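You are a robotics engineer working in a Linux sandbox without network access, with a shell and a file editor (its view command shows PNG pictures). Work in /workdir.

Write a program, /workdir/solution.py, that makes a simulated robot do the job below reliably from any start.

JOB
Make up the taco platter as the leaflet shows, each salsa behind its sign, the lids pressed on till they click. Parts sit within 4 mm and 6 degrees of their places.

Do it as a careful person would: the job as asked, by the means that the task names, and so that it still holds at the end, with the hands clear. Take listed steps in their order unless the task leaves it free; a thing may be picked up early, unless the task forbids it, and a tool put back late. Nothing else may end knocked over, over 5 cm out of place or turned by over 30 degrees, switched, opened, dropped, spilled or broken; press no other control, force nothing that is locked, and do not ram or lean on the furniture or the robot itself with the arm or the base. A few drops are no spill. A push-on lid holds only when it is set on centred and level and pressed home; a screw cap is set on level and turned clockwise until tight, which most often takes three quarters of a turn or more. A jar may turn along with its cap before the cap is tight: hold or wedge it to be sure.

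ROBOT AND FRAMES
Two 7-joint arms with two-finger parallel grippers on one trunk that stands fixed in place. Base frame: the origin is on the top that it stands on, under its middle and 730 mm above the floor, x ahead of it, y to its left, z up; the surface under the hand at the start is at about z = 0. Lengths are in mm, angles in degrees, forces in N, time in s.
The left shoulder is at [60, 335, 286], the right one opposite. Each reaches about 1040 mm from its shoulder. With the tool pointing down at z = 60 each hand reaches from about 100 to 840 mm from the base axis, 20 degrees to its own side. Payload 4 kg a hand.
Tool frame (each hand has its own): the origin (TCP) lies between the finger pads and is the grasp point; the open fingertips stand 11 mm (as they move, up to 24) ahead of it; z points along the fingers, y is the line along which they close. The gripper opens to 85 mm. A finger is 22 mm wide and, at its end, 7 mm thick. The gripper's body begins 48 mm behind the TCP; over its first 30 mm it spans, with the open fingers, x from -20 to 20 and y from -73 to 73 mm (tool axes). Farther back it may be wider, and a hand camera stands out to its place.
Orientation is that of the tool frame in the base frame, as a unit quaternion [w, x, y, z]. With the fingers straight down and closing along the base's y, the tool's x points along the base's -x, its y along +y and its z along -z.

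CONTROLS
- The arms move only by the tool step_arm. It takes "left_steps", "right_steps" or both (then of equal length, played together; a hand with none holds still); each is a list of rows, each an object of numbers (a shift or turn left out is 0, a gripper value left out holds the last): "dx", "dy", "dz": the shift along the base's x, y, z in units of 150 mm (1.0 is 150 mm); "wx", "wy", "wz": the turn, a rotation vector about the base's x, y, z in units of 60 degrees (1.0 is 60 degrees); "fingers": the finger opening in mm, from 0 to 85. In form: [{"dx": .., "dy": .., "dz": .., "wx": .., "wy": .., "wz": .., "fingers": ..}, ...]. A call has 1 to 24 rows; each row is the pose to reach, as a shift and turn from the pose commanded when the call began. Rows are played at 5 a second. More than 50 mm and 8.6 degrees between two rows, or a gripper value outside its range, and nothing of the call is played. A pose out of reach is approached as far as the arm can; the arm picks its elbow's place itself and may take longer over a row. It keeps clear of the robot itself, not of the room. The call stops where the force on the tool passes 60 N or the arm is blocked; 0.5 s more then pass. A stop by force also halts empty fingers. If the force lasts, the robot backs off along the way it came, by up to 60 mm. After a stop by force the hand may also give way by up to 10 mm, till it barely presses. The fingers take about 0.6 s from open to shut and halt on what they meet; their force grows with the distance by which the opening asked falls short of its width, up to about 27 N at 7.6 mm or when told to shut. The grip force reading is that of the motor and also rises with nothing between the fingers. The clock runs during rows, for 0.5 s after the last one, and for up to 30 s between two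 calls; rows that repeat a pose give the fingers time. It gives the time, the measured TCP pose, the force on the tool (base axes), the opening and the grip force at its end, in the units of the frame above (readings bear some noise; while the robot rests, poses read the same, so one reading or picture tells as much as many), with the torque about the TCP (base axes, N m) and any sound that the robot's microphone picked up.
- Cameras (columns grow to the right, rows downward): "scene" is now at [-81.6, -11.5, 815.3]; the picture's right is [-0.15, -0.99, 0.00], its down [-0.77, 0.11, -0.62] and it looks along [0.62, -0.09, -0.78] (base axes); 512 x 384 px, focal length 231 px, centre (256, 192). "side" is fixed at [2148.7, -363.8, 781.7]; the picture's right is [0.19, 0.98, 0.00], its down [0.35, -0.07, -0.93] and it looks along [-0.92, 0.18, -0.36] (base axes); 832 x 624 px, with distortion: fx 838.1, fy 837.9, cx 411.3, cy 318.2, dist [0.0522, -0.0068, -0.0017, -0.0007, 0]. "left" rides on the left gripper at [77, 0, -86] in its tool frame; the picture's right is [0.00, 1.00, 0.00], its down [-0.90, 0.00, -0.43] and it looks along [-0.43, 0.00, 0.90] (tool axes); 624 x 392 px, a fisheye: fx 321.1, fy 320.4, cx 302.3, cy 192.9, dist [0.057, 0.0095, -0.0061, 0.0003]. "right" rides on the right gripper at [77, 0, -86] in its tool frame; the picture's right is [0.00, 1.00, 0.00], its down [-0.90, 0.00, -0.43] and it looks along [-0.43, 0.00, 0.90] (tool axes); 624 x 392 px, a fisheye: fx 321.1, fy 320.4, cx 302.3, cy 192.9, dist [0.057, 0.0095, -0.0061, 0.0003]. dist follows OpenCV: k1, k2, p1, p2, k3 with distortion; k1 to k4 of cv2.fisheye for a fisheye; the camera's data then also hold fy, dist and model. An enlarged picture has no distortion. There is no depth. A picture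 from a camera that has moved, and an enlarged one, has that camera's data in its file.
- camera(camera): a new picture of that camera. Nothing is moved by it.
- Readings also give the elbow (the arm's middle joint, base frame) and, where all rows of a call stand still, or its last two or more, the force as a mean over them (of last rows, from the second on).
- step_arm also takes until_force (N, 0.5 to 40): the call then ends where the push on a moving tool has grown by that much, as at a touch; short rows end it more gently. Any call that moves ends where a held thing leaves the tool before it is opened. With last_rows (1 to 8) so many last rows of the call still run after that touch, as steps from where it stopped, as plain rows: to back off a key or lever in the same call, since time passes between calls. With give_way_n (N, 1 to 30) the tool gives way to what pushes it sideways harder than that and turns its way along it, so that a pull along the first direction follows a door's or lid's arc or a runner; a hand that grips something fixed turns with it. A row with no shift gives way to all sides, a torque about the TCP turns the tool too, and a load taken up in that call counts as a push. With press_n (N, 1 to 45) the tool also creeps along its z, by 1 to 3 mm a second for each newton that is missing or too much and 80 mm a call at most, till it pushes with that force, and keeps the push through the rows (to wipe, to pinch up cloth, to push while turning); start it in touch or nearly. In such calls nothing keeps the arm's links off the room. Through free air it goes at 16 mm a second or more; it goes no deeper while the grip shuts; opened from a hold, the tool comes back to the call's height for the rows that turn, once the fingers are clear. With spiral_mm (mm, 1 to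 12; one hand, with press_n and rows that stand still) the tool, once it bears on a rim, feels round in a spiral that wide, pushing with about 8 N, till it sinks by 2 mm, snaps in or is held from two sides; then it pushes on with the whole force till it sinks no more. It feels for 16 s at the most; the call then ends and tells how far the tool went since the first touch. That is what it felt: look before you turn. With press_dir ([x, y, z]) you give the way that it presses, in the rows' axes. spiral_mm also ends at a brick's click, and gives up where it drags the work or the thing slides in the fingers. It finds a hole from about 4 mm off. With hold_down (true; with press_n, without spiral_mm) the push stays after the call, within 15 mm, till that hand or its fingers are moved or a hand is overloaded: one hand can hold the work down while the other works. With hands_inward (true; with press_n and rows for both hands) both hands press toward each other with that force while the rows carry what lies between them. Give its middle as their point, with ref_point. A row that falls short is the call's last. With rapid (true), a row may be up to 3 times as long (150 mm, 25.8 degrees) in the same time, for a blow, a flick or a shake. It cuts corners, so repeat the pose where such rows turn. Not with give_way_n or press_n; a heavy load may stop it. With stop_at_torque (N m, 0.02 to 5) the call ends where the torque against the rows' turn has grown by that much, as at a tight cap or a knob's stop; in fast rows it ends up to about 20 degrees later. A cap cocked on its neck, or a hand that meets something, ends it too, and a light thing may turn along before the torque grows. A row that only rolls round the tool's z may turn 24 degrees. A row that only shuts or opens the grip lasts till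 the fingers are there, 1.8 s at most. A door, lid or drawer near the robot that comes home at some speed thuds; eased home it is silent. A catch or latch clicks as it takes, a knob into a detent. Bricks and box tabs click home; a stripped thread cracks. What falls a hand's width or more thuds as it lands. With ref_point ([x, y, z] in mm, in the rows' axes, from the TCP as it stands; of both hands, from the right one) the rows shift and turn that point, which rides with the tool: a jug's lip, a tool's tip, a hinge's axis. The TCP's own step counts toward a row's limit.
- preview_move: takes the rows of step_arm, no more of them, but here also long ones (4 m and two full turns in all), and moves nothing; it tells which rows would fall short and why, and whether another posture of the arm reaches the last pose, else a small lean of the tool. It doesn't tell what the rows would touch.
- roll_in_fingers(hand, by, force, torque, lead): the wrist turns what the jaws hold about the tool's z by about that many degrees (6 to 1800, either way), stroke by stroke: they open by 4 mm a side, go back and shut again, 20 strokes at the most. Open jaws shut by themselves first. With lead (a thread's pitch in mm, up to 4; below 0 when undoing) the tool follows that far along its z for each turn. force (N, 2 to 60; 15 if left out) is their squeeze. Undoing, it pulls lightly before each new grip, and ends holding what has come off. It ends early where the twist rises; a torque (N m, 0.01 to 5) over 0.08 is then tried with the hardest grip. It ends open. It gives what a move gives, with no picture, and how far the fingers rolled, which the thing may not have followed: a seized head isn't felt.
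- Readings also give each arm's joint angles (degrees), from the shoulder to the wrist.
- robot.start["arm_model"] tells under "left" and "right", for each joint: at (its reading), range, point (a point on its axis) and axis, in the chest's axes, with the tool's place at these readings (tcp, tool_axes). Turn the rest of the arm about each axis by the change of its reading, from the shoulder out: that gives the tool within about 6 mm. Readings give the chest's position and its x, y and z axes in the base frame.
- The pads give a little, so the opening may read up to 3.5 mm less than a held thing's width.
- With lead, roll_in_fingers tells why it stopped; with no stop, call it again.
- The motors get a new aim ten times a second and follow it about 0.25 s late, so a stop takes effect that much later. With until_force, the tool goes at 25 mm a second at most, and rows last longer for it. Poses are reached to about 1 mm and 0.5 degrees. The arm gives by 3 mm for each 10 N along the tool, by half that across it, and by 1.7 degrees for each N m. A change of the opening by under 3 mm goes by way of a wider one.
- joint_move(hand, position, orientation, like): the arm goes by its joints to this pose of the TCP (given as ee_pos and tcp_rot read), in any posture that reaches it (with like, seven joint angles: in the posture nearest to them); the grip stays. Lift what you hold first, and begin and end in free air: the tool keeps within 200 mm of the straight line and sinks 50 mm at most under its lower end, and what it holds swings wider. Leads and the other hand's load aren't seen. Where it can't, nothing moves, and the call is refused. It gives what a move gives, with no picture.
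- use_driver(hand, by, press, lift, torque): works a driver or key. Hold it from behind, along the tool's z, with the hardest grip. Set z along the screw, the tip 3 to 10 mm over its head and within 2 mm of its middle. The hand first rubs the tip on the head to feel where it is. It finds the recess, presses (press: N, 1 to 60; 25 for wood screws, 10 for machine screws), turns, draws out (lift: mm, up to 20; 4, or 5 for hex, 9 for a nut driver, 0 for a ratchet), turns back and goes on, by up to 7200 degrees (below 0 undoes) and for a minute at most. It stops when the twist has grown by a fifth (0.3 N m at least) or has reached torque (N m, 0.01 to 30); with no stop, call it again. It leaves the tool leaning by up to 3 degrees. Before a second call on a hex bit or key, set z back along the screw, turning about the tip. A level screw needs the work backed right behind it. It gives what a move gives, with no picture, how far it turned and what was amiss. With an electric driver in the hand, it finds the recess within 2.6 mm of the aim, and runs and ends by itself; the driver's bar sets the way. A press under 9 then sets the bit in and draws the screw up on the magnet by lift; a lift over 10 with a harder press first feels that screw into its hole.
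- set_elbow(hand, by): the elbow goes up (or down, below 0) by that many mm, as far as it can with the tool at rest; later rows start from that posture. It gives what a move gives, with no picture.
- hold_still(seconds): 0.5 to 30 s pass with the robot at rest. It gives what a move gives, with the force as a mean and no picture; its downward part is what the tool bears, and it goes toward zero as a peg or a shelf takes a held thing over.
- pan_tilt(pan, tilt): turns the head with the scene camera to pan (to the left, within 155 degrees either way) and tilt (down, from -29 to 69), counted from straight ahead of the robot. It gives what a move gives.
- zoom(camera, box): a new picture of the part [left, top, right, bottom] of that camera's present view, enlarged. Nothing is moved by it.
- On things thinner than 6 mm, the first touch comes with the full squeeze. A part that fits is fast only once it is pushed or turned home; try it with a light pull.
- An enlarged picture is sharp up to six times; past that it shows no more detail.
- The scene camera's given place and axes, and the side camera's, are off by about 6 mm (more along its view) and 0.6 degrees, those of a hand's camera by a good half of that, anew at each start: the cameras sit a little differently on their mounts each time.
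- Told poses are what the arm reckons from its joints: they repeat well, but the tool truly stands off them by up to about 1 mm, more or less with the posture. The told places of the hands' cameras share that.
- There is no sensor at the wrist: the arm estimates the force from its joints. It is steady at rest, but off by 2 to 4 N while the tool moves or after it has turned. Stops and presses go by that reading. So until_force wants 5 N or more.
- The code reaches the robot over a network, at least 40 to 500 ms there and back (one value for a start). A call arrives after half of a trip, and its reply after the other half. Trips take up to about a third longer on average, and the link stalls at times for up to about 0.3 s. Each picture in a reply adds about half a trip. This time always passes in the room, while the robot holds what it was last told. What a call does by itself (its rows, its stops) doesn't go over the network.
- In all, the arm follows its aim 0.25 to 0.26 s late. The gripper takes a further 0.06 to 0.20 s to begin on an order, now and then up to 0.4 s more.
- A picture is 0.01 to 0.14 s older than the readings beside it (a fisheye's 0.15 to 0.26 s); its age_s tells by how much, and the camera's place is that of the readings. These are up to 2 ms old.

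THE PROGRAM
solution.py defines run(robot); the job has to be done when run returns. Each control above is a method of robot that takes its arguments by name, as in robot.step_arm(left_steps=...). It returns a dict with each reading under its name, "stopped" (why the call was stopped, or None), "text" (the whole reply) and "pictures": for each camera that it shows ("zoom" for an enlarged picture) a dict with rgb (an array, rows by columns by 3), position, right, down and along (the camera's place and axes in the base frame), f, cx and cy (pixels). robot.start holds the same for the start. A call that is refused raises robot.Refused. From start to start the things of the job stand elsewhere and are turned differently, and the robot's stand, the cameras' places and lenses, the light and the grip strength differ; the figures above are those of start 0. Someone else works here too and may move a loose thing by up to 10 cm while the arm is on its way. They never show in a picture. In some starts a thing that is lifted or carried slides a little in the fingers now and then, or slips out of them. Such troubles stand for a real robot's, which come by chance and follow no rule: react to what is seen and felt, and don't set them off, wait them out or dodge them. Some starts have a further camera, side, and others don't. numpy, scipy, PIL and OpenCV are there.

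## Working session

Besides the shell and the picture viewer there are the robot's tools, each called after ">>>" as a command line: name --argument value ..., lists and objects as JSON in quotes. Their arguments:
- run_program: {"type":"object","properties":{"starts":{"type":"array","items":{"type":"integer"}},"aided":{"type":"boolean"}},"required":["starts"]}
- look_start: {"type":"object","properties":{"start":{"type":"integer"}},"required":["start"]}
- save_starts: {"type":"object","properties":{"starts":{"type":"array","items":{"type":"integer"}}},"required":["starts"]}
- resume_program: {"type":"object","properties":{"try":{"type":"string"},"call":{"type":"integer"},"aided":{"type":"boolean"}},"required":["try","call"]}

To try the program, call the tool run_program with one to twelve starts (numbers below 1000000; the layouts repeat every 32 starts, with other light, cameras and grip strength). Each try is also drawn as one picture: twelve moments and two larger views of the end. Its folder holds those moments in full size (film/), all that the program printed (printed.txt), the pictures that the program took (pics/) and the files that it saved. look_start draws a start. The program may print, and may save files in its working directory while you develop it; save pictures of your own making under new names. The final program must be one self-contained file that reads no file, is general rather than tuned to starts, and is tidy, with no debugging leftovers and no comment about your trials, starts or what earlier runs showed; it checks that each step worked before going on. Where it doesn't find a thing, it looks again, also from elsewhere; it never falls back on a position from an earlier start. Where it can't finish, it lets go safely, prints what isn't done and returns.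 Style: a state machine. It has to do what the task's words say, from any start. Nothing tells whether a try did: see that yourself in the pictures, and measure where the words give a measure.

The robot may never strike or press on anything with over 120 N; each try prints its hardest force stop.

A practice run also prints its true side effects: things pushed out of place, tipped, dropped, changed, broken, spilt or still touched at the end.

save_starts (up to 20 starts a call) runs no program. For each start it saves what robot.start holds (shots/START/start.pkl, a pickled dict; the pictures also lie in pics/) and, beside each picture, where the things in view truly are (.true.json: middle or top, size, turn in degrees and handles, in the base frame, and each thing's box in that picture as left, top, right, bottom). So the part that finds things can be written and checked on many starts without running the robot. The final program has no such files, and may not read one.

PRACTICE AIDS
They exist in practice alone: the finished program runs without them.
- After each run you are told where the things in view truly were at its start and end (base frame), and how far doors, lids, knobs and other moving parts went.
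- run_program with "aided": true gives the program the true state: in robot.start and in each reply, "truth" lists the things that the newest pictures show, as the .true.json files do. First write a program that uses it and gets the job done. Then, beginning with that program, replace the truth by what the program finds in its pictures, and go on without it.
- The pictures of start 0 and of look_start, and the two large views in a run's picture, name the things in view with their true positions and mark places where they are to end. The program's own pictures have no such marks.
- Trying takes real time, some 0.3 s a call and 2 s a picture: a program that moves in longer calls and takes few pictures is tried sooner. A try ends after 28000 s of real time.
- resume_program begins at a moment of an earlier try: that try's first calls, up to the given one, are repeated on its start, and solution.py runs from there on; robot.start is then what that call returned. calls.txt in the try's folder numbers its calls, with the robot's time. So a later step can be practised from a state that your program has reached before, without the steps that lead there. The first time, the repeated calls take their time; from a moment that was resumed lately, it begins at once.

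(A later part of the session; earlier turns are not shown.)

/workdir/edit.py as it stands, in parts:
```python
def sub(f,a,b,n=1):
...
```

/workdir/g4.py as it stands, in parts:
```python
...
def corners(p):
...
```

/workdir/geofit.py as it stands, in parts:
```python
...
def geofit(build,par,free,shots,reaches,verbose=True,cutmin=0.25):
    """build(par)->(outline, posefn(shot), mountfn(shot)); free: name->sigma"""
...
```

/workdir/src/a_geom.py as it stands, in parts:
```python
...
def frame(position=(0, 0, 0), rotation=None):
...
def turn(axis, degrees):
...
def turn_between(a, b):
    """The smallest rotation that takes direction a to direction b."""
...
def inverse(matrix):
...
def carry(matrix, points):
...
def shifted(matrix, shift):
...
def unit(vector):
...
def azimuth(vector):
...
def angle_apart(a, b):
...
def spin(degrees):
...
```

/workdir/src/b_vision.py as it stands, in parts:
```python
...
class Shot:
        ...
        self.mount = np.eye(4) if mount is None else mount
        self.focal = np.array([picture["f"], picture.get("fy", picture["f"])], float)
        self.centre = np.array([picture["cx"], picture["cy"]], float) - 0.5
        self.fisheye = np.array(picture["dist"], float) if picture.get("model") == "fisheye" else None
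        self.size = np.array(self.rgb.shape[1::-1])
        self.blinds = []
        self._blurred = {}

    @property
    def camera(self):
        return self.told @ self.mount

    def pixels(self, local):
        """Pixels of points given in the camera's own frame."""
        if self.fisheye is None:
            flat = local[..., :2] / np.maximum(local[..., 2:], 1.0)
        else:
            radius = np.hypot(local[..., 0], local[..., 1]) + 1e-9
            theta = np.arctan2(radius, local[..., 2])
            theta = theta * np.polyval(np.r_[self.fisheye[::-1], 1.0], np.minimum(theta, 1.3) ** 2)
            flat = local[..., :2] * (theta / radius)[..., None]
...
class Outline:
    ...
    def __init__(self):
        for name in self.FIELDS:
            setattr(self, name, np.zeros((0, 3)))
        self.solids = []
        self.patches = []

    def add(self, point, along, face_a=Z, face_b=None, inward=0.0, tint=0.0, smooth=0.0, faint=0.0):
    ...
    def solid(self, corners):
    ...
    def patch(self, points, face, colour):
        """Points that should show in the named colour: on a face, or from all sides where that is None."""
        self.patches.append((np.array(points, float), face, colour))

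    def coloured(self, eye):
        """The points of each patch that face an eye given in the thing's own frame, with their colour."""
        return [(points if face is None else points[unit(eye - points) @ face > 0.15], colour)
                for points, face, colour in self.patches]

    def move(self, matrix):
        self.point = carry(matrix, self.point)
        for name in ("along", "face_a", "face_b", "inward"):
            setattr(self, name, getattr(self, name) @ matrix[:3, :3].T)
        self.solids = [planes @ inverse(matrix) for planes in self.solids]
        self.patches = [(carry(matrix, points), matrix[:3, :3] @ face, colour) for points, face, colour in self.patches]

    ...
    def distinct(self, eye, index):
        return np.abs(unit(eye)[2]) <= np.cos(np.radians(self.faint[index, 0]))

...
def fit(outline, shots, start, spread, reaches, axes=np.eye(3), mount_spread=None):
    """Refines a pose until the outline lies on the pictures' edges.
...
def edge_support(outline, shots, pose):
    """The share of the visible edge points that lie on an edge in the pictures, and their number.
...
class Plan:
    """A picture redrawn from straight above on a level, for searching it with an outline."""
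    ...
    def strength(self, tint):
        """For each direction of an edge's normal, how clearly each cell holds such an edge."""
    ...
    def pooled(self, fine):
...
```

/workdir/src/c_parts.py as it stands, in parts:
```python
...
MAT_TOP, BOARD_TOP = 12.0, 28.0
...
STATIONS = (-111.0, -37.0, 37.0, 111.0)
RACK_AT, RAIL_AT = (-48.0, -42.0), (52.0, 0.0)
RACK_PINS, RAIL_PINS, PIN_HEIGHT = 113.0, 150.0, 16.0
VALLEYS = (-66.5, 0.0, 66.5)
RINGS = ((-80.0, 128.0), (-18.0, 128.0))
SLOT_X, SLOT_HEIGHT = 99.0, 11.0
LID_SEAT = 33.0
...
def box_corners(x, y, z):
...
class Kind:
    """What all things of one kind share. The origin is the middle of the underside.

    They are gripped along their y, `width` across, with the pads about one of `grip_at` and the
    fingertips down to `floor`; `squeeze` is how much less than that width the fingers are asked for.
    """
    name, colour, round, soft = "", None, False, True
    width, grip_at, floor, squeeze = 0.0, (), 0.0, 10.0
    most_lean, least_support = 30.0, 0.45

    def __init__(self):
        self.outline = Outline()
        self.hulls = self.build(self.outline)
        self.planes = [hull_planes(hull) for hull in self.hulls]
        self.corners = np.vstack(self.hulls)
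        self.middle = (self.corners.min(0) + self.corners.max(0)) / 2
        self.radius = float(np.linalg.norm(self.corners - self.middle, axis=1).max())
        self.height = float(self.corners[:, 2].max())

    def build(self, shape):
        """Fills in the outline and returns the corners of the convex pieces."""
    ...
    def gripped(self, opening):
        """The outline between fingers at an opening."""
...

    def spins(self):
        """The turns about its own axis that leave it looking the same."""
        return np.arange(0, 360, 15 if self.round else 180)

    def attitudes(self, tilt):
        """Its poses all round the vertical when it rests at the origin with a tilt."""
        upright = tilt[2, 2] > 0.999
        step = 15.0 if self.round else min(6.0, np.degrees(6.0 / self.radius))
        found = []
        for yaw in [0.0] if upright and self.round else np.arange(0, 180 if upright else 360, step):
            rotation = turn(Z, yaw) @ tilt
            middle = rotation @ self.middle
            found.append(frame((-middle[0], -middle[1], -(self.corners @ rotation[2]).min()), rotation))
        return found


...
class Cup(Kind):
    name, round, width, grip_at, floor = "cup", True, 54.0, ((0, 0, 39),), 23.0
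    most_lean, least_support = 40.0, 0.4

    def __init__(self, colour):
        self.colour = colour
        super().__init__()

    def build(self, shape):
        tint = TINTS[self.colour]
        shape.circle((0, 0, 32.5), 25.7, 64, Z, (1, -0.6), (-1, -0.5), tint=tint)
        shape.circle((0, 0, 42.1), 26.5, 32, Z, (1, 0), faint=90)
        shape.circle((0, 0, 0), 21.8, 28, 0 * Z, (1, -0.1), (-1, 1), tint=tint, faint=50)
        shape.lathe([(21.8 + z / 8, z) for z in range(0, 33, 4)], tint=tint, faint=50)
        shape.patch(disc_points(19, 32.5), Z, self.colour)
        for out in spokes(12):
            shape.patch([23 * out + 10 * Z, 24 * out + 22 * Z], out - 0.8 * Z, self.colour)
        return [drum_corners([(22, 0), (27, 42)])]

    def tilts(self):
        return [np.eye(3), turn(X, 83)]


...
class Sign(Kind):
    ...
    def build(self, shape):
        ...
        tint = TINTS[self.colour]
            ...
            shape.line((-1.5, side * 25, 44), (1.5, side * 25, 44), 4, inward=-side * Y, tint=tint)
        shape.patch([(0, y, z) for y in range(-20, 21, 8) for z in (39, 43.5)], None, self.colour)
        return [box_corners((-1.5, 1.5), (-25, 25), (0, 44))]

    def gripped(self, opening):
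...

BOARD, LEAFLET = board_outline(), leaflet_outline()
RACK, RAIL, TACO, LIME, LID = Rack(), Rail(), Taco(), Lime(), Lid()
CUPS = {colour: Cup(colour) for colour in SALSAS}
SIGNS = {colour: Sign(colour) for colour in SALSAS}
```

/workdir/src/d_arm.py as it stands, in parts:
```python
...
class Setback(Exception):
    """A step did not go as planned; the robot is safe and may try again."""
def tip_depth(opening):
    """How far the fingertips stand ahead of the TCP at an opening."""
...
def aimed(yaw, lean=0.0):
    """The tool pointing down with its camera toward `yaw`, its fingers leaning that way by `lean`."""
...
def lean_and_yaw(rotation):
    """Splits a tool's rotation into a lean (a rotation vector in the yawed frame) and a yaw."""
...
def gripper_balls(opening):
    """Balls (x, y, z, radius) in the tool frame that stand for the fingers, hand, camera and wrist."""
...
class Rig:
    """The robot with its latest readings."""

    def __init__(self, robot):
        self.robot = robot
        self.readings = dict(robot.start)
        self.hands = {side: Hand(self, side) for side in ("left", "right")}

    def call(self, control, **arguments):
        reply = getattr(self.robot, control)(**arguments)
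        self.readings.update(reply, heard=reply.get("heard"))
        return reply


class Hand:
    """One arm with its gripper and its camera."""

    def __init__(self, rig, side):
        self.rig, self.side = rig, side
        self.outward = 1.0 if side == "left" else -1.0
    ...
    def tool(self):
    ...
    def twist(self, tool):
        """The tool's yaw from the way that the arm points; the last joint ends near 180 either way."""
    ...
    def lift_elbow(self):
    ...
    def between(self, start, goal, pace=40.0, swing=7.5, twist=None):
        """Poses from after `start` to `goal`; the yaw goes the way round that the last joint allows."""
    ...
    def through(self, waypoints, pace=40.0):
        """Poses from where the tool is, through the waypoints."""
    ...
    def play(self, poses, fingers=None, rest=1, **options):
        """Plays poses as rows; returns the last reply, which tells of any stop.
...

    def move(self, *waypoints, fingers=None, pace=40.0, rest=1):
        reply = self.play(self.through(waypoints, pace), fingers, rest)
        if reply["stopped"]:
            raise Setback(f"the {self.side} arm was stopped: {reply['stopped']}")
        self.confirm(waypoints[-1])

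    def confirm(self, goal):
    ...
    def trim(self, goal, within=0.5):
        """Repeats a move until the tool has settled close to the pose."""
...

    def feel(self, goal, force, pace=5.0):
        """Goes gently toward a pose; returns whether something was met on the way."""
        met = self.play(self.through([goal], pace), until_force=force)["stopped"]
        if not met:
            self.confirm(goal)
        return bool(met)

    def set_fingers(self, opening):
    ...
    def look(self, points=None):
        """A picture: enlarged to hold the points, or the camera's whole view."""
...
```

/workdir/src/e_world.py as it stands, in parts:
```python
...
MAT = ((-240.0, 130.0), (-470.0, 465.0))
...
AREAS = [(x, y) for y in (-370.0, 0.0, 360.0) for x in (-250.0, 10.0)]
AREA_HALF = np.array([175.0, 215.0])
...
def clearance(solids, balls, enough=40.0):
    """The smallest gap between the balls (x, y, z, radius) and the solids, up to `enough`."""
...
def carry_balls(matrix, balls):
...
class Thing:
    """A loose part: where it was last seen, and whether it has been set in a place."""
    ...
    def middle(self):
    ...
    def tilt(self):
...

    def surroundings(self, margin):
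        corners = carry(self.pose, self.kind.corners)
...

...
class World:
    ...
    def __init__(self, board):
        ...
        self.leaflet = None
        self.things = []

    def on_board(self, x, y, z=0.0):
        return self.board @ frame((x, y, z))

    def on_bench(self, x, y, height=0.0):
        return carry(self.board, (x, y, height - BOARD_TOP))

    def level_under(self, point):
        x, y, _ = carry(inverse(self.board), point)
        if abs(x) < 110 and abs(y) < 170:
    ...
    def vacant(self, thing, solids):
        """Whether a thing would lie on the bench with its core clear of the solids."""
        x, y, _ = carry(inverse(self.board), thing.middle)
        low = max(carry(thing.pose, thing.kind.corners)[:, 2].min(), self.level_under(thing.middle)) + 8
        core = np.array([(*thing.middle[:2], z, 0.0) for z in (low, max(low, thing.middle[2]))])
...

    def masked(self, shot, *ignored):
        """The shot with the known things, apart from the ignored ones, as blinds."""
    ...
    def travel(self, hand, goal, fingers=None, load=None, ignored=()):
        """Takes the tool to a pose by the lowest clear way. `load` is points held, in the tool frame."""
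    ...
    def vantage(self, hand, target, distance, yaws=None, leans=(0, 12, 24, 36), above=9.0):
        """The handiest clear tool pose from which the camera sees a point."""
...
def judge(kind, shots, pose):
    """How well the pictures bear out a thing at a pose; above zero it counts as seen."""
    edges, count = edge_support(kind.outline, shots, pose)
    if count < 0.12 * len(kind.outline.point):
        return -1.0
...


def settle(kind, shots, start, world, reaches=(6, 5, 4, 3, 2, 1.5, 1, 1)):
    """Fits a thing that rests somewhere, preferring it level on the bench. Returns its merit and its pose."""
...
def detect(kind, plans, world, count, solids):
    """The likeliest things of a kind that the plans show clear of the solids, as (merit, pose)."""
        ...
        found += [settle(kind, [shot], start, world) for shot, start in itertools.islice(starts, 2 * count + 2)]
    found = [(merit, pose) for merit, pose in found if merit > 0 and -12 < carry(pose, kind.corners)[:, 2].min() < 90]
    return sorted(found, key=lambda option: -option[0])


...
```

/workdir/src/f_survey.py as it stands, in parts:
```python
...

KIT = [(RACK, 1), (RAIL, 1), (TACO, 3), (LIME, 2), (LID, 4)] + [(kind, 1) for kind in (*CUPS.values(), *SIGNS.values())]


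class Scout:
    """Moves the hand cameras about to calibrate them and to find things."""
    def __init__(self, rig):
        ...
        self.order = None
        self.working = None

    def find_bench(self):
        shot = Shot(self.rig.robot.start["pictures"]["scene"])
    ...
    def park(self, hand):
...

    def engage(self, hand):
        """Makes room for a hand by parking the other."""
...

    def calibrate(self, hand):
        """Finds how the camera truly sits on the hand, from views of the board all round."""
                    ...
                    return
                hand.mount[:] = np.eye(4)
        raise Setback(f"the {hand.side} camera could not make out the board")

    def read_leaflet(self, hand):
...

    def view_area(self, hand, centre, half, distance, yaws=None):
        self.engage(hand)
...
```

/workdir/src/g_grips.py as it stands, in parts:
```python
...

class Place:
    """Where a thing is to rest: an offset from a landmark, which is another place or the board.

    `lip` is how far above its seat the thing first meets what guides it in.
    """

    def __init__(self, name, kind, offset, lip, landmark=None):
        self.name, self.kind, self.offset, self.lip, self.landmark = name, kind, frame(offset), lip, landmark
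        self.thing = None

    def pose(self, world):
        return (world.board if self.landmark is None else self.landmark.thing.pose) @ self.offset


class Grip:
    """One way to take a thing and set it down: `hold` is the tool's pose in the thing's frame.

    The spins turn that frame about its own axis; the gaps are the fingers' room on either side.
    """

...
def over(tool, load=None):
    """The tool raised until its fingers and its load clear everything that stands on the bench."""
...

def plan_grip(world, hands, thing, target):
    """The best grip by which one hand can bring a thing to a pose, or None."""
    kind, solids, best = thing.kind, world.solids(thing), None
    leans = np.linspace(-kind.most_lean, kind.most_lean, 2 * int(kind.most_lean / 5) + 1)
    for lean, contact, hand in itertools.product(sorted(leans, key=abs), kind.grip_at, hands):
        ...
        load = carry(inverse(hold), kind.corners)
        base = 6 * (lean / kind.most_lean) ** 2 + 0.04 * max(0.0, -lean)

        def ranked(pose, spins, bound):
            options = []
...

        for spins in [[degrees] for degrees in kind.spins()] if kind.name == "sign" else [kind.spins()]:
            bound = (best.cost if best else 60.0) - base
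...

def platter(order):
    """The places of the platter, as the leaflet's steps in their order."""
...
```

View /workdir/view/a.png

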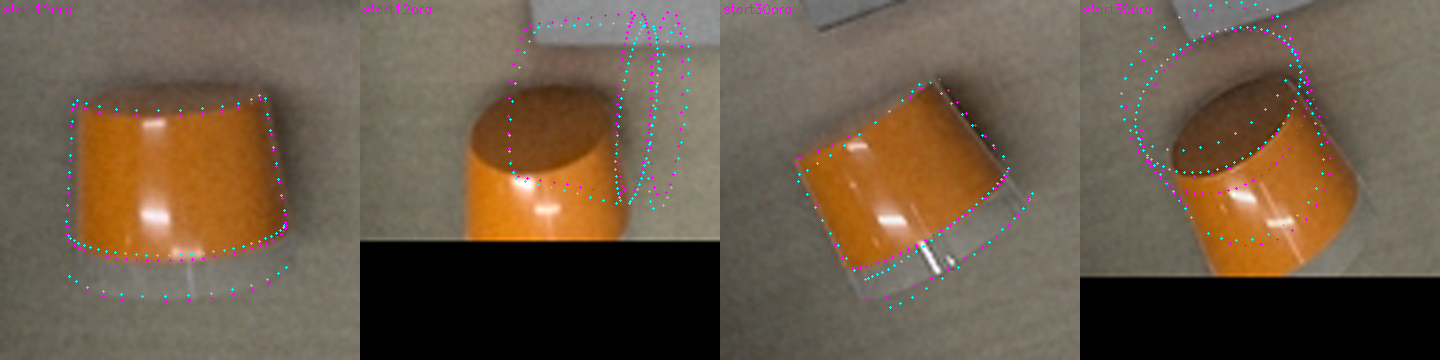

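```bash
cd /workdir && python - <<'E'
from edit import *
sub('src/e_world.py','if count < 0.12 * len(kind.outline.point):','if count < 24:')
f='src/c_parts.py'
sub(f,'''    fingertips down to `floor`; `squeeze` is how much less than that width the fingers are asked for.
    """
    name, colour, round, soft = "", None, False, True
''','''    fingertips down to `floor`; `squeeze` is how much less than that width the fingers are asked for.
    A turn by `period` about their own axis leaves them looking the same.
    """
    name, colour, round, soft, period = "", None, False, True, 180.0
''')
between(f,'    def spins(self):','    def attitudes','''    def spins(self):
        return np.arange(0, 360, 15 if self.round else self.period)

    def turned_like(self, pose, other):
        """Of the poses that look the same, the one nearest to another."""
        relative = inverse(pose) @ other
        angle = azimuth((turn_between(relative[:3, 2], Z) @ relative[:3, :3])[:, 0])
        return pose @ spin(angle if self.round else self.period * round(angle / self.period))

''')
sub(f,'''        self.height = float(self.corners[:, 2].max())
''','''        self.height = float(self.corners[:, 2].max())
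        self.title = f"{self.colour} {self.name}" if self.colour else self.name
''')
sub(f,'''    most_lean, least_support = 40.0, 0.4

    def __init__(self, colour)''','''    most_lean, least_support = 48.0, 0.4

    def __init__(self, colour)''')
sub(f,'''BOARD, LEAFLET = ''','''class Fallen(Kind):
    """A thing on its side, as it is gripped from above to be moved. `own` is its proper frame in this one."""
    period, most_lean = 360.0, 20.0

    def __init__(self, proper, own, rest, width, grip_at, floor):
        self.proper, self.own, self.rest, self.width, self.grip_at, self.floor = proper, own, rest, width, grip_at, floor
        for name in ("name", "colour", "soft", "squeeze", "least_support"):
            setattr(self, name, getattr(proper, name))
        super().__init__()

    def build(self, shape):
        hulls = self.proper.build(shape)
        shape.move(self.own)
        return [carry(self.own, hull) for hull in hulls]

    def tilts(self):
        return [self.rest]


BOARD, LEAFLET = ''')
s=open(f).read()+'''FALLEN = {TACO: Fallen(TACO, frame((0, 25.5, 22), turn(X, 90)), turn(X, -12), 51.0, ((0, 0, 36),), 19.0)}
FALLEN.update({cup: Fallen(cup, frame((-21, 0, 27), turn(Y, 90)), turn(Y, -7), 52.0, ((0, 0, 31),), 15.0) for cup in CUPS.values()})
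'''
open(f,'w').write(s)
sub(f,'''    def attitudes(self, tilt):
        """Its poses all round the vertical when it rests at the origin with a tilt."""
        upright = tilt[2, 2] > 0.999
        step = 15.0 if self.round else min(6.0, np.degrees(6.0 / self.radius))
''','''    def attitudes(self, tilt, step=None):
        """Its poses all round the vertical when it rests at the origin with a tilt."""
        upright = tilt[2, 2] > 0.999
        step = step or (15.0 if self.round else min(6.0, np.degrees(6.0 / self.radius)))
''')
f='src/b_vision.py'
sub(f,'''        """Points that should show in the named colour: on a face, or from all sides where that is None."""
        self.patches.append((np.array(points, float), face, colour))
''','''        """Points of a face that should show in the named colour; a face of zero shows from all sides."""
        self.patches.append((np.array(points, float), np.array(face, float), colour))
''')
sub(f,'''        return [(points if face is None else points[unit(eye - points) @ face > 0.15], colour)
                for points, face, colour in self.patches]
''','''        return [(points[unit(eye - points) @ face >= 0.15 * face.any()], colour) for points, face, colour in self.patches]
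''')
sub('src/c_parts.py','(39, 43.5)], None, self.colour)','(39, 43.5)], 0 * Z, self.colour)')
sub(f,'''        return np.abs(unit(eye)[2]) <= np.cos(np.radians(self.faint[index, 0]))''','''        return abs(unit(eye - self.origin[:3, 3]) @ self.origin[:3, 2]) <= np.cos(np.radians(self.faint[index, 0]))''')
sub(f,'''        self.solids = []
        self.patches = []
''','''        self.solids, self.patches, self.origin = [], [], np.eye(4)
''')
sub(f,'''        self.point = carry(matrix, self.point)
''','''        self.point, self.origin = carry(matrix, self.point), matrix
''')
f='src/d_arm.py'
between(f,'    def call(self, control','class Hand','''    def call(self, control, **arguments):
        try:
            reply = getattr(self.robot, control)(**arguments)
        except self.robot.Refused as refusal:
            raise Setback(f"{control} was refused: {refusal}") from refusal
        self.readings.update(reply)
        self.sounds += str(reply.get("heard") or "")
        return reply


''')
sub(f,'''    """The robot with its latest readings."""''','''    """The robot with its latest readings, and the sounds heard since they were last cleared."""''')
sub(f,'''        self.readings = dict(robot.start)
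''','''        self.readings, self.sounds = dict(robot.start), ""
''')
sub(f,'''    def feel(self, goal, force, pace=5.0):
        """Goes gently toward a pose; returns whether something was met on the way."""
        met = self.play(self.through([goal], pace), until_force=force)["stopped"]
        if not met:
            self.confirm(goal)
        return bool(met)
''','''    def feel(self, force, *legs):
        """Goes gently by (pose, pace) legs; returns whether something was met on the way."""
        poses = [self.tool]
        for goal, pace in legs:
            poses += self.between(poses[-1], goal, pace)
        met = self.play(poses[1:], until_force=force)["stopped"]
        if not met:
            self.confirm(poses[-1])
        return bool(met)
''')
f='src/e_world.py'
sub(f,'''        self.things = []

''','''        self.things = []
        self.doubts = []

    def forget(self, thing):
        """Strikes a thing off, and remembers that it could not be taken where it seemed to be."""
        if thing in self.things:
            self.things.remove(thing)
            self.doubts.append(thing.middle)

''')
sub(f,'''    def surroundings(self, margin):''','''    @property
    def foot(self):
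        return float(carry(self.pose, self.kind.corners)[:, 2].min())

    def surroundings(self, margin):''')
sub(f,'low = max(carry(thing.pose, thing.kind.corners)[:, 2].min(), self','low = max(thing.foot, self')
sub(f,'-12 < carry(pose, kind.corners)[:, 2].min() < 90]','-12 < Thing(kind, pose).foot < 90]')
f='src/f_survey.py'
sub(f,'''        self.working = None
''','''        self.working = None
        self.calibrated = []
''')
sub(f,'''                    return
                hand.mount''','''                    self.calibrated.append(hand)
                    return
                hand.mount''')
between(f,'    def view_area',None,'''    def view_area(self, centre, half, distance, yaws=None):
        hand = self.rig.hands["left" if centre[1] > self.world.board[1, 3] else "right"]
        self.engage(hand)
        self.world.travel(hand, self.world.vantage(hand, centre, distance, yaws), fingers=85)
        hand.lift_elbow()
        return hand.look(centre + box_corners((-half[0], half[0]), (-half[1], half[1]), (0,)))

    def missing(self, kind):
        return dict(KIT)[kind] - sum(thing.kind is kind for thing in self.world.things)

    def enter(self, plans, witnesses=()):
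        """Adds the missing things that the plans show, and that the witnesses' pictures bear out."""
        world = self.world
        for kind in [kind for kind, _ in KIT if self.missing(kind)]:
            found = detect(kind, plans, world, self.missing(kind), world.solids())
            if witnesses:
                found = [settle(kind, [world.masked(shot) for shot in witnesses], pose, world) for _, pose in found[:4]]
            things = [(merit, Thing(kind, kind.turned_like(pose, world.board))) for merit, pose in found if merit > 0]
            for _, thing in sorted(things, key=lambda option: self.doubt(option[1]) - option[0]):
                if self.missing(kind) and world.vacant(thing, world.solids()):
                    world.things.append(thing)

    def doubt(self, thing):
        return 0.15 * sum(np.linalg.norm(thing.middle - point) < 30 for point in self.world.doubts)

    def take_stock(self, yaws, areas=AREAS):
        """Looks over the bench for whatever is missing."""
        centres = [self.world.on_bench(x, y, MAT_TOP) for x, y in areas]
        shots = [self.view_area(centre, AREA_HALF, 400.0, yaws) for centre in centres]
        self.enter([Plan(shot, centre, AREA_HALF + 60, MAT_TOP / 2) for shot, centre in zip(shots, centres)])

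    def look_round(self, point):
        """Looks from two sides for whatever is missing near a point, on the bench or on top of other things."""
        centre, half = np.r_[point[:2], MAT_TOP], np.full(2, 165.0)
        shots = [self.view_area(centre, half, 330.0)]
        yaw = lean_and_yaw(shots[0].tool[:3, :3])[1]
        shots.append(self.view_area(centre, half, 330.0, yaw + np.array([-100, -80, -60, 60, 80, 100])))
        self.enter([Plan(shot, centre, half + 40, level) for shot in shots for level in (6.0, 34.0, 62.0)], shots)

    def clutter(self, side):
        """Points, as balls, where the mat on one side of the board does not look bare."""
        centre, half = self.world.on_bench(-60, side * 240, MAT_TOP), np.array([200.0, 250.0])
        plan = Plan(self.view_area(centre, half, 430.0, (-20, 0, 20)), centre, half, MAT_TOP)
        rough = (plan.strength((0, 0, 0)).max(0) > 0.45) | (plan.pooled(~plan.seen) > 0)
        rough[[0, -1]] = rough[:, [0, -1]] = True
        points = plan.low + np.argwhere(rough) * plan.CELL
        return np.column_stack([points, np.full(len(points), MAT_TOP + 18), np.zeros(len(points))])
''')
sub(f,'''KIT = [(RACK, 1), (RAIL, 1), (TACO, 3), (LIME, 2), (LID, 4)] + [(kind, 1) for kind in (*CUPS.values(), *SIGNS.values())]
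''','''KIT = [(RACK, 1), (RAIL, 1), (TACO, 3), (LIME, 2), (LID, 4)] + [(kind, 1) for kind in (*CUPS.values(), *SIGNS.values())]
SURVEY_YAWS = ((-20, 0, 20), (-80, -60, 60, 80), (-130, -110, 110, 130))
''')
f='src/g_grips.py'
between(f,'class Place:','class Grip','''class Place:
    """Where a thing is to rest: an offset from a landmark, which is another place or the board.

    `lip` is how far above its seat the thing first meets what guides it in.
    """

    def __init__(self, name, kind, offset, lip, landmark=None):
        self.name, self.kind, self.offset, self.lip, self.landmark = name, kind, offset, lip, landmark
        self.thing = None

    def pose(self, world):
        return (world.board if self.landmark is None else self.landmark.thing.pose) @ self.offset


def stopover(world, kind, pose):
    return Place("stopover", kind, inverse(world.board) @ pose, SLOT_HEIGHT)


''')
sub(f,'''def plan_grip(world, hands, thing, target):
    """The best grip by which one hand can bring a thing to a pose, or None."""
    kind, solids, best = thing.kind, world.solids(thing), None
''','''def plan_grip(world, hands, thing, target, solids, failed=()):
    """The best grip by which one hand can bring a thing to a pose, or None; it shuns grips like the failed ones."""
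    kind, best = thing.kind, None
''')
sub(f,'''        base = 6 * (lean / kind.most_lean) ** 2 + 0.04 * max(0.0, -lean)
''','''        base = 6 * (lean / kind.most_lean) ** 2 + 0.04 * max(0.0, -lean)
        base += sum(2.0 for grip in failed if grip.hand is hand and angle_apart(grip.hold, hold) < 8)
''')
sub(f,'def plan_grip(world, hands, thing','def plan_grip(hands, thing')
sub(f,'''        for spins in [[degrees] for degrees in kind.spins()] if kind.name == "sign" else [kind.spins()]:''','''        for spins in [[degrees] for degrees in kind.spins()] if kind in SIGNS.values() else [kind.spins()]:''')
between(f,'def platter',None,'''def bare_spots(world, kind, clutter, solids):
    """Poses in which a thing can rest on the bare mat, the roomiest first and none much like another."""
    found = []
    for x, y in itertools.product(np.arange(MAT[0][0] + 45, MAT[0][1] - 40, 20), np.arange(MAT[1][0] + 50, MAT[1][1] - 45, 20)):
        point = world.on_bench(x, y, MAT_TOP)
        inside = np.all((point[:2] > clutter[:, :2].min(0)) & (point[:2] < clutter[:, :2].max(0)))
        if inside and clearance(solids, np.r_[point[:2], MAT_TOP + 12, 0.0][None]) > 5:
            near = clutter[np.linalg.norm(clutter[:, :2] - point[:2], axis=1) < kind.radius + 50]
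            for attitude in kind.attitudes(kind.tilts()[0], 45.0):
                pose = frame(point, world.board[:3, :3]) @ attitude
                room = clearance(Thing(kind, pose).solids(), near, 45.0) if len(near) else 45.0
                found += [(room - 0.02 * abs(y), pose)] * (room > 10)
    spots = []
    for _, pose in sorted(found, key=lambda option: -option[0]):
        if all(np.linalg.norm(pose[:3, 3] - spot[:3, 3]) > 90 or angle_apart(pose, spot) > 20 for spot in spots):
            spots.append(pose)
    return spots


def platter(order):
    """The places of the platter, in the order of the leaflet's steps."""
    rack = Place("rack", RACK, frame((*RACK_AT, 0)), PIN_HEIGHT)
    rail = Place("rail", RAIL, frame((*RAIL_AT, 0)), PIN_HEIGHT)
    tacos = [Place(f"taco {k + 1}", TACO, frame((0, y, 3)), 28.0, rack) for k, y in enumerate(VALLEYS[::-1])]
    limes = [Place(f"lime {k + 1}", LIME, frame((x, y, 0)), 7.0) for k, (x, y) in enumerate(RINGS[::-1])]
    cups = [Place(f"{colour} cup", CUPS[colour], frame((0, y, 0)), 14.0, rail) for colour, y in zip(order, STATIONS)]
    lids = [Place(f"lid of the {cup.name}", LID, frame((0, 0, LID_SEAT)), 9.0, cup) for cup in cups]
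    signs = [Place(f"{colour} sign", SIGNS[colour], frame((SLOT_X, y, 0)), SLOT_HEIGHT) for colour, y in zip(order, STATIONS)]
    return [rack, rail] + tacos + limes + cups + lids + signs
''')
E
cat > src/h_porter.py <<'E'


# ---------------------------------------------------------------- taking and placing

def measure(thing, shots, world):
    """Finds a thing anew close to where it is thought to be; the last picture has to show it."""
    kind, shots = thing.kind, [world.masked(shot, thing) for shot in shots]
    options = [settle(kind, shots, thing.pose, world)]
    if options[0][0] < 0.2:
        plan = Plan(shots[-1], thing.middle, kind.radius + 35, thing.foot)
        options += [settle(kind, shots, pose, world) for _, pose in detect(kind, [plan], world, 1, [])[:3]]
    merit, pose = max(options, key=lambda option: option[0])
    if min(merit, judge(kind, shots[-1:], pose) + 0.05) < 0:
        raise Setback(f"the {kind.title} is not seen where it was")
    thing.pose = kind.turned_like(pose, thing.pose)


def misfit(thing, seat):
    """How far a thing is from a seat, as a share of what is accepted."""
    pose = thing.kind.turned_like(thing.pose, seat)
    shift = np.linalg.norm(carry(pose, thing.kind.middle) - carry(seat, thing.kind.middle))
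    return max(shift / 3.0, angle_apart(pose, seat) / 4.0)


class Porter:
    """Carries one thing to one place. `held` is its pose in the tool frame while it is gripped."""

    def __init__(self, scout, thing, place, grip, failed):
        self.scout, self.world, self.hand = scout, scout.world, grip.hand
        self.thing, self.kind, self.place, self.grip, self.failed = thing, thing.kind, place, grip, failed
        self.held = self.origin = self.seat = None

    @property
    def load(self):
        return carry(self.held, self.kind.corners)

    @property
    def holding(self):
        return self.held is not None and self.kind.width - self.kind.squeeze + 1.2 < self.hand.opening < self.kind.width + 4

    def approach(self):
        """Measures the thing from two sides and ends above it, with the grip that suits it then."""
        thing, kind, world, hand = self.thing, self.kind, self.world, self.hand
        self.scout.engage(hand)
        lean, yaw = lean_and_yaw((thing.pose @ spin(self.grip.take_spin) @ self.grip.hold)[:3, :3])
        leans = np.clip(-lean[1], -10, 30) + np.array([0, -12, 12])
        world.travel(hand, world.vantage(hand, thing.middle, 190 + 0.6 * kind.radius, [yaw], leans, 14.0), fingers=85)
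        hand.lift_elbow()
        far = hand.look(thing.surroundings(30))
        measure(thing, [far], world)
        for _ in range(3):
            grip = plan_grip([hand], thing, self.place.pose(world), world.solids(thing), self.failed)
            if grip is None:
                raise Setback(f"the {kind.title} cannot be gripped as planned")
            self.grip, planned = grip, thing.pose
            hand.set_fingers(kind.width + 2 * grip.take_gap)
            world.travel(hand, over(thing.pose @ spin(grip.take_spin) @ grip.hold))
            hand.lift_elbow()
            measure(thing, [far, hand.look(thing.surroundings(15))], world)
            if misfit(thing, planned) < 2.5:
                break
        self.origin, thing.pose = thing.pose, thing.pose @ spin(grip.take_spin)

    def take(self):
        thing, kind, hand = self.thing, self.kind, self.hand
        goal = thing.pose @ self.grip.hold
        hand.move(over(goal))
        if hand.feel(7.0, (goal, 5.0)) and hand.tool[2, 3] > goal[2, 3] + 3:
            raise Setback(f"the fingers met something at the {kind.title}")
        hand.trim(goal)
        shot = self.world.masked(hand.look(thing.surroundings(10)), thing)
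        if edge_support(kind.outline, [shot], fit(kind.outline, [shot], thing.pose, (2, 2, 2, 2, 2, 2), (3, 2, 1.5, 1)))[0] < 0.25:
            raise Setback(f"the {kind.title} is not between the fingers")
        hand.set_fingers(kind.width - kind.squeeze)
        self.held = inverse(hand.tool) @ thing.pose
        self.held[1, 3] = inverse(self.grip.hold)[1, 3]
        self.check_grip()
        self.rise(self.load)
        self.check_grip()

    def check_grip(self):
        if not self.holding:
            raise Setback(f"the {self.kind.title} is not in the grip")

    def rise(self, load=None):
        hand = self.hand
        start, clear = hand.tool, shifted(hand.tool, 18 * Z)
        top = shifted(clear, max(1.0, over(start, load)[2, 3] - clear[2, 3]) * Z)
        hand.run(hand.between(start, clear, 7.0) + hand.between(clear, top, 20.0))

    def see_load(self, shot):
        """Finds how the thing sits in the fingers, in which it may have slid."""
        outline, start, axes = self.kind.gripped(self.hand.opening), shot.tool @ self.held, shot.tool[:3, :3]
        options = []
        for spread, reaches, doubt in (((2, 0.6, 1.5, 1.5, 5, 1.5), (4, 3, 2, 1.5, 1, 1), 0.0),
                                       ((8, 0.6, 8, 1.5, 14, 1.5), (12, 10, 8, 6, 4, 3, 2, 1.5, 1, 1), 0.08)):
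            pose = fit(outline, [shot], start, spread, reaches, axes)
            options.append((edge_support(outline, [shot], pose)[0] - doubt, pose))
        support, pose = max(options, key=lambda option: option[0])
        if support < 0.25:
            raise Setback(f"the {self.kind.title} sits badly in the fingers")
        self.held, self.thing.pose = inverse(shot.tool) @ pose, pose

    def see_place(self, shots):
        """Finds the place anew from its landmark, as this camera sees it from here."""
        world, landmark = self.world, self.place.landmark and self.place.landmark.thing
        outline, start = (landmark.kind.outline, landmark.pose) if landmark else (BOARD, world.board)
        shots = [world.masked(shot, landmark, self.thing) for shot in shots]
        for shot in shots:
            shot.blinds += [solid.planes for solid in Thing(self.kind, shot.tool @ self.held).solids() if self.kind is not LID]
        pose = fit(outline, shots, start, (2, 2, 0.7, 0.15, 0.15, 0.5), (3, 2, 1.5, 1, 0.8))
        support, count = edge_support(outline, shots, pose)
        if count > 40 and support < 0.25 and self.place.name != "stopover":
            raise Setback(f"the place of the {self.place.name} is not seen where it was")
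        return pose @ self.place.offset

    def hover(self):
        """Brings the thing close above its seat, by what the camera shows of both."""
        thing, hand, shots = self.thing, self.hand, []
        for _ in range(4):
            self.check_grip()
            shots.append(hand.look(np.vstack([Thing(self.kind, pose).surroundings(45) for pose in (self.seat, hand.tool @ self.held)])))
            self.see_load(shots[-1])
            self.seat = self.see_place(shots[-2:]) @ spin(self.grip.put_spin)
            self.held = inverse(hand.tool) @ self.kind.turned_like(thing.pose, self.seat)
            goal = shifted(self.seat @ inverse(self.held), (self.place.lip + 4) * Z)
            off = np.linalg.norm(carry(hand.tool, self.load) - carry(goal, self.load), axis=1).max()
            if off > 0.5:
                hand.move(goal, pace=15.0)
                hand.trim(goal)
            if off < 1.2:
                break

    def put(self):
        """Carries the thing over and lowers it until it is felt to rest in its seat."""
        hand, world = self.hand, self.world
        self.seat = self.place.pose(world) @ spin(self.grip.put_spin)
        world.travel(hand, over(self.seat @ inverse(self.held), self.load), load=self.load, ignored=[self.thing])
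        for _ in range(3):
            self.hover()
            goal, hand.rig.sounds = self.seat @ inverse(self.held), ""
            hand.feel(5.5, (shifted(goal, 3 * Z), 3.0), (shifted(goal, -6 * Z), 1.2))
            self.check_grip()
            if hand.tool[2, 3] - goal[2, 3] < min(0.55 * self.place.lip, 6.0) and self.press_home(goal):
                return
            hand.move(shifted(goal, (self.place.lip + 4) * Z), pace=6.0)
        raise Setback(f"the {self.kind.title} does not go into its place")

    def press_home(self, goal):
        """Presses a lid until it clicks; other things need no pressing."""
        hand = self.hand
        if self.kind is not LID or self.place.landmark is None:
            return True
        for force in (8.0, 14.0, 22.0, 32.0):
            if "snap" not in hand.rig.sounds and "click" not in hand.rig.sounds:
                hand.feel(force, (shifted(goal, -(3 + 0.45 * force) * Z), 1.5))
        return "snap" in hand.rig.sounds or "click" in hand.rig.sounds

    def let_go(self):
        hand = self.hand
        if self.held is not None:
            self.thing.pose, self.held = hand.tool @ self.held, None
            hand.set_fingers(max(hand.opening + 6, self.kind.width + 2 * self.grip.put_gap))
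        self.rise()

    def release(self):
        """Lets go and returns whether the thing is seen to stay in its seat."""
        thing, hand = self.thing, self.hand
        self.let_go()
        thing.pose = self.seat
        measure(thing, [hand.look(thing.surroundings(25))], self.world)
        thing.pose = self.kind.turned_like(thing.pose, self.place.pose(self.world))
        return misfit(thing, self.seat) < 1

    def put_back(self):
        """Sets the thing down where it was taken."""
        hand, goal = self.hand, self.kind.turned_like(self.origin @ spin(self.grip.take_spin), self.origin @ spin(self.grip.take_spin)) @ inverse(self.held)
        self.rise(self.load)
        self.world.travel(hand, over(goal, self.load), load=self.load, ignored=[self.thing])
        hand.trim(over(goal, self.load))
        hand.feel(5.5, (shifted(goal, 14 * Z), 5.0), (shifted(goal, -6 * Z), 2.0))
        self.let_go()


# A taco on its side, in the frame of FALLEN[TACO]: the edge on which it rolls, and its upper rim.
TACO_HEEL, TACO_RIM = np.array([0, 25.5, 10.6]), np.array([0, -25.5, 44.0])
ROLL_OPENING = 50.0


def plan_roll(hands, thing, solids):
    """A hand and the tool poses by which one finger, hooked over its upper rim, rolls a taco upright."""
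    heel, axis = carry(thing.pose, TACO_HEEL), -thing.pose[:3, 0]
    back = unit(np.cross(axis, Z))
    rims = [heel + turn(axis, angle) @ (carry(thing.pose, TACO_RIM) - heel) for angle in range(0, 67, 3)]
    tips = np.array([rims[0] + 25 * Z - 14 * back, rims[0] - 14 * back] + rims) + 1.5 * back - 9 * Z
    tips[1:, 2] = np.maximum.accumulate(tips[1:, 2])
    options = []
    for hand, way in itertools.product(hands, (-1, 1)):
        rotation = aimed(azimuth(way * axis))
        poses = [frame(tip + back * ROLL_OPENING / 2 + tip_depth(ROLL_OPENING) * Z, rotation) for tip in tips]
        strain = max(hand.strain(pose) for pose in (over(poses[0]), poses[1], poses[-1]))
        room = clearance(solids, np.vstack([carry_balls(pose, gripper_balls(ROLL_OPENING)) for pose in poses[1::4]]))
        options += [(strain + 0.001 * abs(hand.twist(poses[0])), hand, poses)] * int(strain < 0.9 and room > 3)
    return min(options, key=lambda option: option[0])[1:] if options else None


def rolled(thing):
    """The taco as it will stand after the roll."""
    heel = carry(thing.pose, TACO_HEEL)
    pose = frame(heel) @ frame(rotation=turn(-thing.pose[:3, 0], 78)) @ frame(-heel) @ thing.pose @ thing.kind.own
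    return Thing(TACO, pose)
E
cat > src/i_job.py <<'E'


# ---------------------------------------------------------------- the job

class State(enum.Enum):
    SURVEY = enum.auto()
    CHOOSE = enum.auto()
    SEARCH = enum.auto()
    APPROACH = enum.auto()
    TAKE = enum.auto()
    PUT = enum.auto()
    RELEASE = enum.auto()
    ROLL = enum.auto()
    RECOVER = enum.auto()
    INSPECT = enum.auto()
    FINISH = enum.auto()
    DONE = enum.auto()


class Job:
    """The state machine: each state is a method that returns the next state."""
    MOST_SETBACKS, MOST_INSPECTIONS = 9, 3

    def __init__(self, robot):
        self.rig = Rig(robot)
        self.hands = list(self.rig.hands.values())
        self.scout = Scout(self.rig)
        self.places, self.place, self.porter, self.lost_at = [], None, None, None
        self.setbacks, self.failed_grips = collections.Counter(), collections.defaultdict(list)
        self.inspections = 0
        self.state = State.SURVEY

    @property
    def world(self):
        return self.scout.world

    def run(self):
        while self.state is not State.DONE:
            try:
                self.state = getattr(self, self.state.name.lower())()
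            except Setback as setback:
                print(f"Setback in {self.state.name}: {setback}.")
                self.state = self.after_setback()

    def after_setback(self):
        self.setbacks[self.place] += 1
        return State.FINISH if self.setbacks[self.place] > self.MOST_SETBACKS else State.RECOVER

    def survey(self):
        scout = self.scout
        if scout.world is None:
            scout.find_bench()
        for hand in self.hands:
            if hand not in scout.calibrated:
                scout.calibrate(hand)
        if scout.order is None:
            scout.read_leaflet(self.hands[-1 - self.setbacks[None] % 2])
        scout.take_stock(SURVEY_YAWS[0])
        if any(scout.missing(kind) for kind, _ in KIT):
            scout.take_stock(SURVEY_YAWS[1])
        self.places = platter(scout.order)
        return State.CHOOSE

    def choose(self):
        """Picks the next place, the thing for it and the way to bring it there."""
        self.porter, self.place = None, next((place for place in self.places if place.thing is None), None)
        if self.place is None:
            return State.INSPECT
        target = self.place.pose(self.world)
        loose = [thing for thing in self.world.things if thing.kind is self.place.kind and thing.place is None]
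        loose.sort(key=lambda thing: np.linalg.norm(thing.middle - target[:3, 3]) + 1000 * self.scout.doubt(thing) + 5 * thing.tilt)
        if not loose:
            return State.SEARCH
        for route in (self.direct_route, self.route_by_stopover):
            for thing in loose:
                self.porter = route(thing, target)
                if self.porter:
                    return State.APPROACH
        self.lost_at = loose[0].middle
        self.world.forget(loose[0])
        raise Setback(f"no hand can bring the {self.place.kind.title} to its place")

    def leg(self, thing, place):
        failed = self.failed_grips[self.place]
        grip = plan_grip(self.hands, thing, place.pose(self.world), self.world.solids(thing), failed)
        return grip and Porter(self.scout, thing, place, grip, failed)

    def direct_route(self, thing, target):
        return self.leg(thing, self.place)

    def route_by_stopover(self, thing, target):
        """The first leg of a way by a spot where the thing changes hands or grips, or is set upright."""
        world, kind, solids = self.world, thing.kind, self.world.solids(thing)
        if kind in SIGNS.values():
            slots = [place.pose(world) for place in self.places if place.kind in SIGNS.values() and place.thing is None]
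            return self.first_leg(thing, slots, lambda pose: plan_grip(self.hands, Thing(kind, pose), target, solids))
        side = np.sign(thing.middle[1] - world.board[1, 3])
        for clutter in map(self.scout.clutter, (side, -side)):
            porter = None
            if thing.tilt < 60 or kind is not TACO:
                porter = self.first_leg(thing, bare_spots(world, kind, clutter, solids)[:6],
                                        lambda pose: plan_grip(self.hands, Thing(kind, pose), target, solids))
            if porter is None and thing.tilt >= 60 and kind in FALLEN:
                thing.fall()
                porter = self.first_leg(thing, bare_spots(world, thing.kind, clutter, solids)[:40],
                                        lambda pose: self.way_on(Thing(FALLEN[kind], pose), target, solids))
                if porter is None:
                    thing.restore()
            if porter:
                return porter
        return None

    def way_on(self, fallen, target, solids):
        """The grip that takes a fallen thing on from a stopover."""
        if fallen.kind.proper is TACO:
            upright = rolled(fallen)
            clear = self.world.vacant(upright, solids) and plan_roll(self.hands, fallen, solids)
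            return clear and plan_grip(self.hands, upright, target, solids)
        fallen.restore()
        return plan_grip(self.hands, fallen, target, solids)

    def first_leg(self, thing, spots, onward):
        options = []
        for pose in spots:
            porter = self.leg(thing, stopover(self.world, thing.kind, pose))
            second = porter and onward(pose)
            if second:
                options.append((porter.grip.cost + second.cost + len(options), porter))
            if len(options) == 3:
                break
        return min(options, key=lambda option: option[0])[1] if options else None

    def search(self):
        """Looks for the missing thing near where it was lost, then over the whole bench from several sides."""
        scout, kind = self.scout, self.place.kind
        lost_at, self.lost_at = self.lost_at, None
        if lost_at is not None:
            scout.look_round(lost_at)
        if scout.missing(kind):
            scout.take_stock(SURVEY_YAWS[self.setbacks[self.place] % len(SURVEY_YAWS)])
        if not any(thing.kind is kind and thing.place is None for thing in self.world.things):
            raise Setback(f"the {kind.title} is not in sight")
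        return State.CHOOSE

    def approach(self):
        self.porter.approach()
        return State.TAKE

    def take(self):
        self.porter.take()
        return State.PUT

    def put(self):
        self.porter.put()
        return State.RELEASE

    def release(self):
        porter, thing = self.porter, self.porter.thing
        seated = porter.release()
        if porter.place is self.place:
            if not seated:
                print(f"The {thing.kind.title} is off its place and is set anew.")
                self.setbacks[self.place] += 1
                return State.CHOOSE if self.setbacks[self.place] <= self.MOST_SETBACKS else State.FINISH
            self.place.thing, thing.place = thing, self.place
        elif thing.kind is FALLEN[TACO]:
            return State.ROLL
        thing.restore()
        return State.CHOOSE

    def roll(self):
        thing, world = self.porter.thing, self.world
        plan = plan_roll(self.hands, thing, world.solids(thing))
        if plan is None:
            raise Setback("there is no room to roll the taco upright")
        hand, poses = plan
        self.scout.engage(hand)
        hand.set_fingers(ROLL_OPENING)
        world.travel(hand, over(poses[0]))
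        hand.feel(9.0, *((pose, 5.0) for pose in poses))
        hand.move(over(hand.tool), pace=12.0)
        thing.kind, thing.pose = TACO, rolled(thing).pose
        measure(thing, [hand.look(thing.surroundings(40))], world)
        if thing.tilt > 30:
            raise Setback("the taco did not stay upright")
        return State.CHOOSE

    def recover(self):
        """Frees the hand, putting back what it holds, and strikes off the thing so that it is sought anew."""
        porter, self.porter = self.porter, None
        if porter:
            self.failed_grips[self.place].append(porter.grip)
            self.free_hand(porter)
            self.lost_at = porter.thing.middle
            self.world.forget(porter.thing)
        elif self.scout.working:
            self.scout.back_off()
        if not self.places:
            return State.SURVEY
        return State.CHOOSE if self.lost_at is None else State.SEARCH

    @staticmethod
    def free_hand(porter):
        for remedy in (porter.put_back, porter.set_down):
            if porter.holding:
                try:
                    remedy()
                except Setback as setback:
                    print(f"Setback while setting the {porter.kind.title} down: {setback}.")
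        try:
            porter.let_go()
        except Setback as setback:
            print(f"Setback while letting go: {setback}.")

    def inspect(self):
        """Looks the platter over and reopens each place whose thing is seen to be off."""
        self.inspections += 1
        world, covered = self.world, [place.landmark for place in self.places]
        for y in (-85.0, 85.0):
            shot = self.scout.view_area(world.on_bench(15, y, 50), (135, 110), 290.0, (-20, 0, 20))
            board = fit(BOARD, [world.masked(shot)], world.board, (2, 2, 0.7, 0.15, 0.15, 0.5), (3, 2, 1.5, 1, 0.8))
            shot.told = world.board @ inverse(board) @ shot.told
            for place in self.places:
                if place.thing and place not in covered and carry(inverse(world.board), place.thing.middle)[1] * y > 0:
                    self.reopen_if_off(place, shot)
        undone = any(place.thing is None for place in self.places)
        return State.CHOOSE if undone and self.inspections <= self.MOST_INSPECTIONS else State.FINISH

    def reopen_if_off(self, place, shot):
        thing = place.thing
        try:
            measure(thing, [shot], self.world)
        except Setback:
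            self.world.forget(thing)
            self.lost_at = thing.middle
        if thing not in self.world.things or misfit(thing, place.pose(self.world)) > 1.25:
            print(f"The {place.name} is off its place.")
            place.thing = thing.place = None

    def finish(self):
        if self.porter:
            self.free_hand(self.porter)
        for hand in self.hands if self.world else ():
            try:
                self.scout.park(hand)
            except Setback as setback:
                print(f"Setback while parking: {setback}.")
        undone = [place.name for place in self.places if place.thing is None] if self.places else ["the whole platter"]
        print(f"Not done: {', '.join(undone)}." if undone else "The platter is made up.")
        return State.DONE


def run(robot):
    Job(robot).run()
E
python - <<'E'
from edit import *
f='src/h_porter.py'
between(f,'    def put_back(self):','# A taco on its side','''    def put_back(self):
        """Sets the thing down where it was taken."""
        hand, goal = self.hand, self.origin @ inverse(self.held)
        self.rise(self.load)
        self.world.travel(hand, over(goal, self.load), load=self.load, ignored=[self.thing])
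        hand.trim(over(goal, self.load))
        hand.feel(5.5, (shifted(goal, 14 * Z), 5.0), (shifted(goal, -6 * Z), 2.0))
        self.let_go()

    def set_down(self):
        """Lowers the thing onto whatever is under it."""
        hand = self.hand
        hand.feel(5.5, (shifted(hand.tool, -(carry(hand.tool, self.load)[:, 2].min() + 4) * Z), 4.0))
        self.let_go()


''')
sub(f,'self.origin, thing.pose = thing.pose, thing.pose @ spin(grip.take_spin)','self.origin = thing.pose = thing.pose @ spin(grip.take_spin)')
sub(f,'''        self.let_go()
        thing.pose = self.seat
        measure(thing, [hand.look(thing.surroundings(25))], self.world)
        thing.pose = self.kind.turned_like(thing.pose, self.place.pose(self.world))
''','''        self.let_go()
        thing.pose = self.kind.turned_like(self.seat, self.place.pose(self.world))
        measure(thing, [hand.look(thing.surroundings(25))], self.world)
''')
f='src/d_arm.py'
sub(f,'''    def move(self, *waypoints, fingers=None, pace=40.0, rest=1):
        reply = self.play(self.through(waypoints, pace), fingers, rest)
        if reply["stopped"]:
            raise Setback(f"the {self.side} arm was stopped: {reply['stopped']}")
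        self.confirm(waypoints[-1])
''','''    def run(self, poses, fingers=None):
        stopped = self.play(poses, fingers)["stopped"]
        if stopped:
            raise Setback(f"the {self.side} arm was stopped ({stopped})")
        self.confirm(poses[-1])

    def move(self, *waypoints, fingers=None, pace=40.0):
        self.run(self.through(waypoints, pace), fingers)
''')
f='src/e_world.py'
sub(f,'''    def surroundings(self, margin):''','''    def fall(self):
        """Takes a thing that lies on its side as one of the fallen kind."""
        fallen = FALLEN[self.kind]
        poses = [self.pose @ spin(degrees) @ inverse(fallen.own) for degrees in self.kind.spins()]
        self.kind, self.pose = fallen, max(poses, key=lambda pose: pose[2, 2])

    def restore(self):
        if isinstance(self.kind, Fallen):
            self.kind, self.pose = self.kind.proper, self.pose @ self.kind.own

    def surroundings(self, margin):''')
sub('src/f_survey.py','''    def engage(self, hand):''','''    def back_off(self):
        """Takes the working hand up out of trouble and parks it."""
        hand = self.working
        hand.play(hand.through([shifted(hand.tool, np.clip(260 - hand.tool[2, 3], 1, 80) * Z)], 20.0))
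        hand.lift_elbow()
        self.park(hand)

    def engage(self, hand):''')
sub('src/c_parts.py','self.period * round(angle / self.period)','self.period * np.round(angle / self.period)')
E
python - <<'E'
exec(open('/workdir/geofit.py').read())
np.set_printoptions(suppress=True,precision=2)
k=FALLEN[TACO]; print(k.corners.min(0),k.corners.max(0)); p=k.attitudes(k.rest,45)[0]; t=Thing(k,p)
print(p, carry(p,TACO_HEEL),carry(p,TACO_RIM)); r=rolled(t); print(r.pose)
k=FALLEN[CUPS['red']]; print(k.corners.min(0),k.corners.max(0)); p=k.attitudes(k.rest,45)[0]; print(p@k.own, np.sort(carry(p,k.corners)[:,2])[:5])
E
```

```text
[-61.5 -25.5   0. ] [61.5 25.5 44. ]
[[ 1.    0.    0.   -0.  ]
 [ 0.    0.98  0.21 -4.57]
 [ 0.   -0.21  0.98 -5.07]
 [ 0.    0.    0.    1.  ]] [ 0.   22.57 -0.  ] [  0.   -20.37  43.27]
[[ 1.    0.    0.    0.  ]
 [ 0.    1.   -0.   33.97]
 [ 0.    0.    1.    0.  ]
 [ 0.    0.    0.    1.  ]]
[-21.   -26.75   0.25] [21.   26.75 53.75]
[[  0.12   0.     0.99 -20.84]
 [  0.     1.     0.     0.  ]
 [ -0.99   0.     0.12  21.63]
 [  0.     0.     0.     1.  ]] [0.   0.   0.2  0.2  3.29]
```

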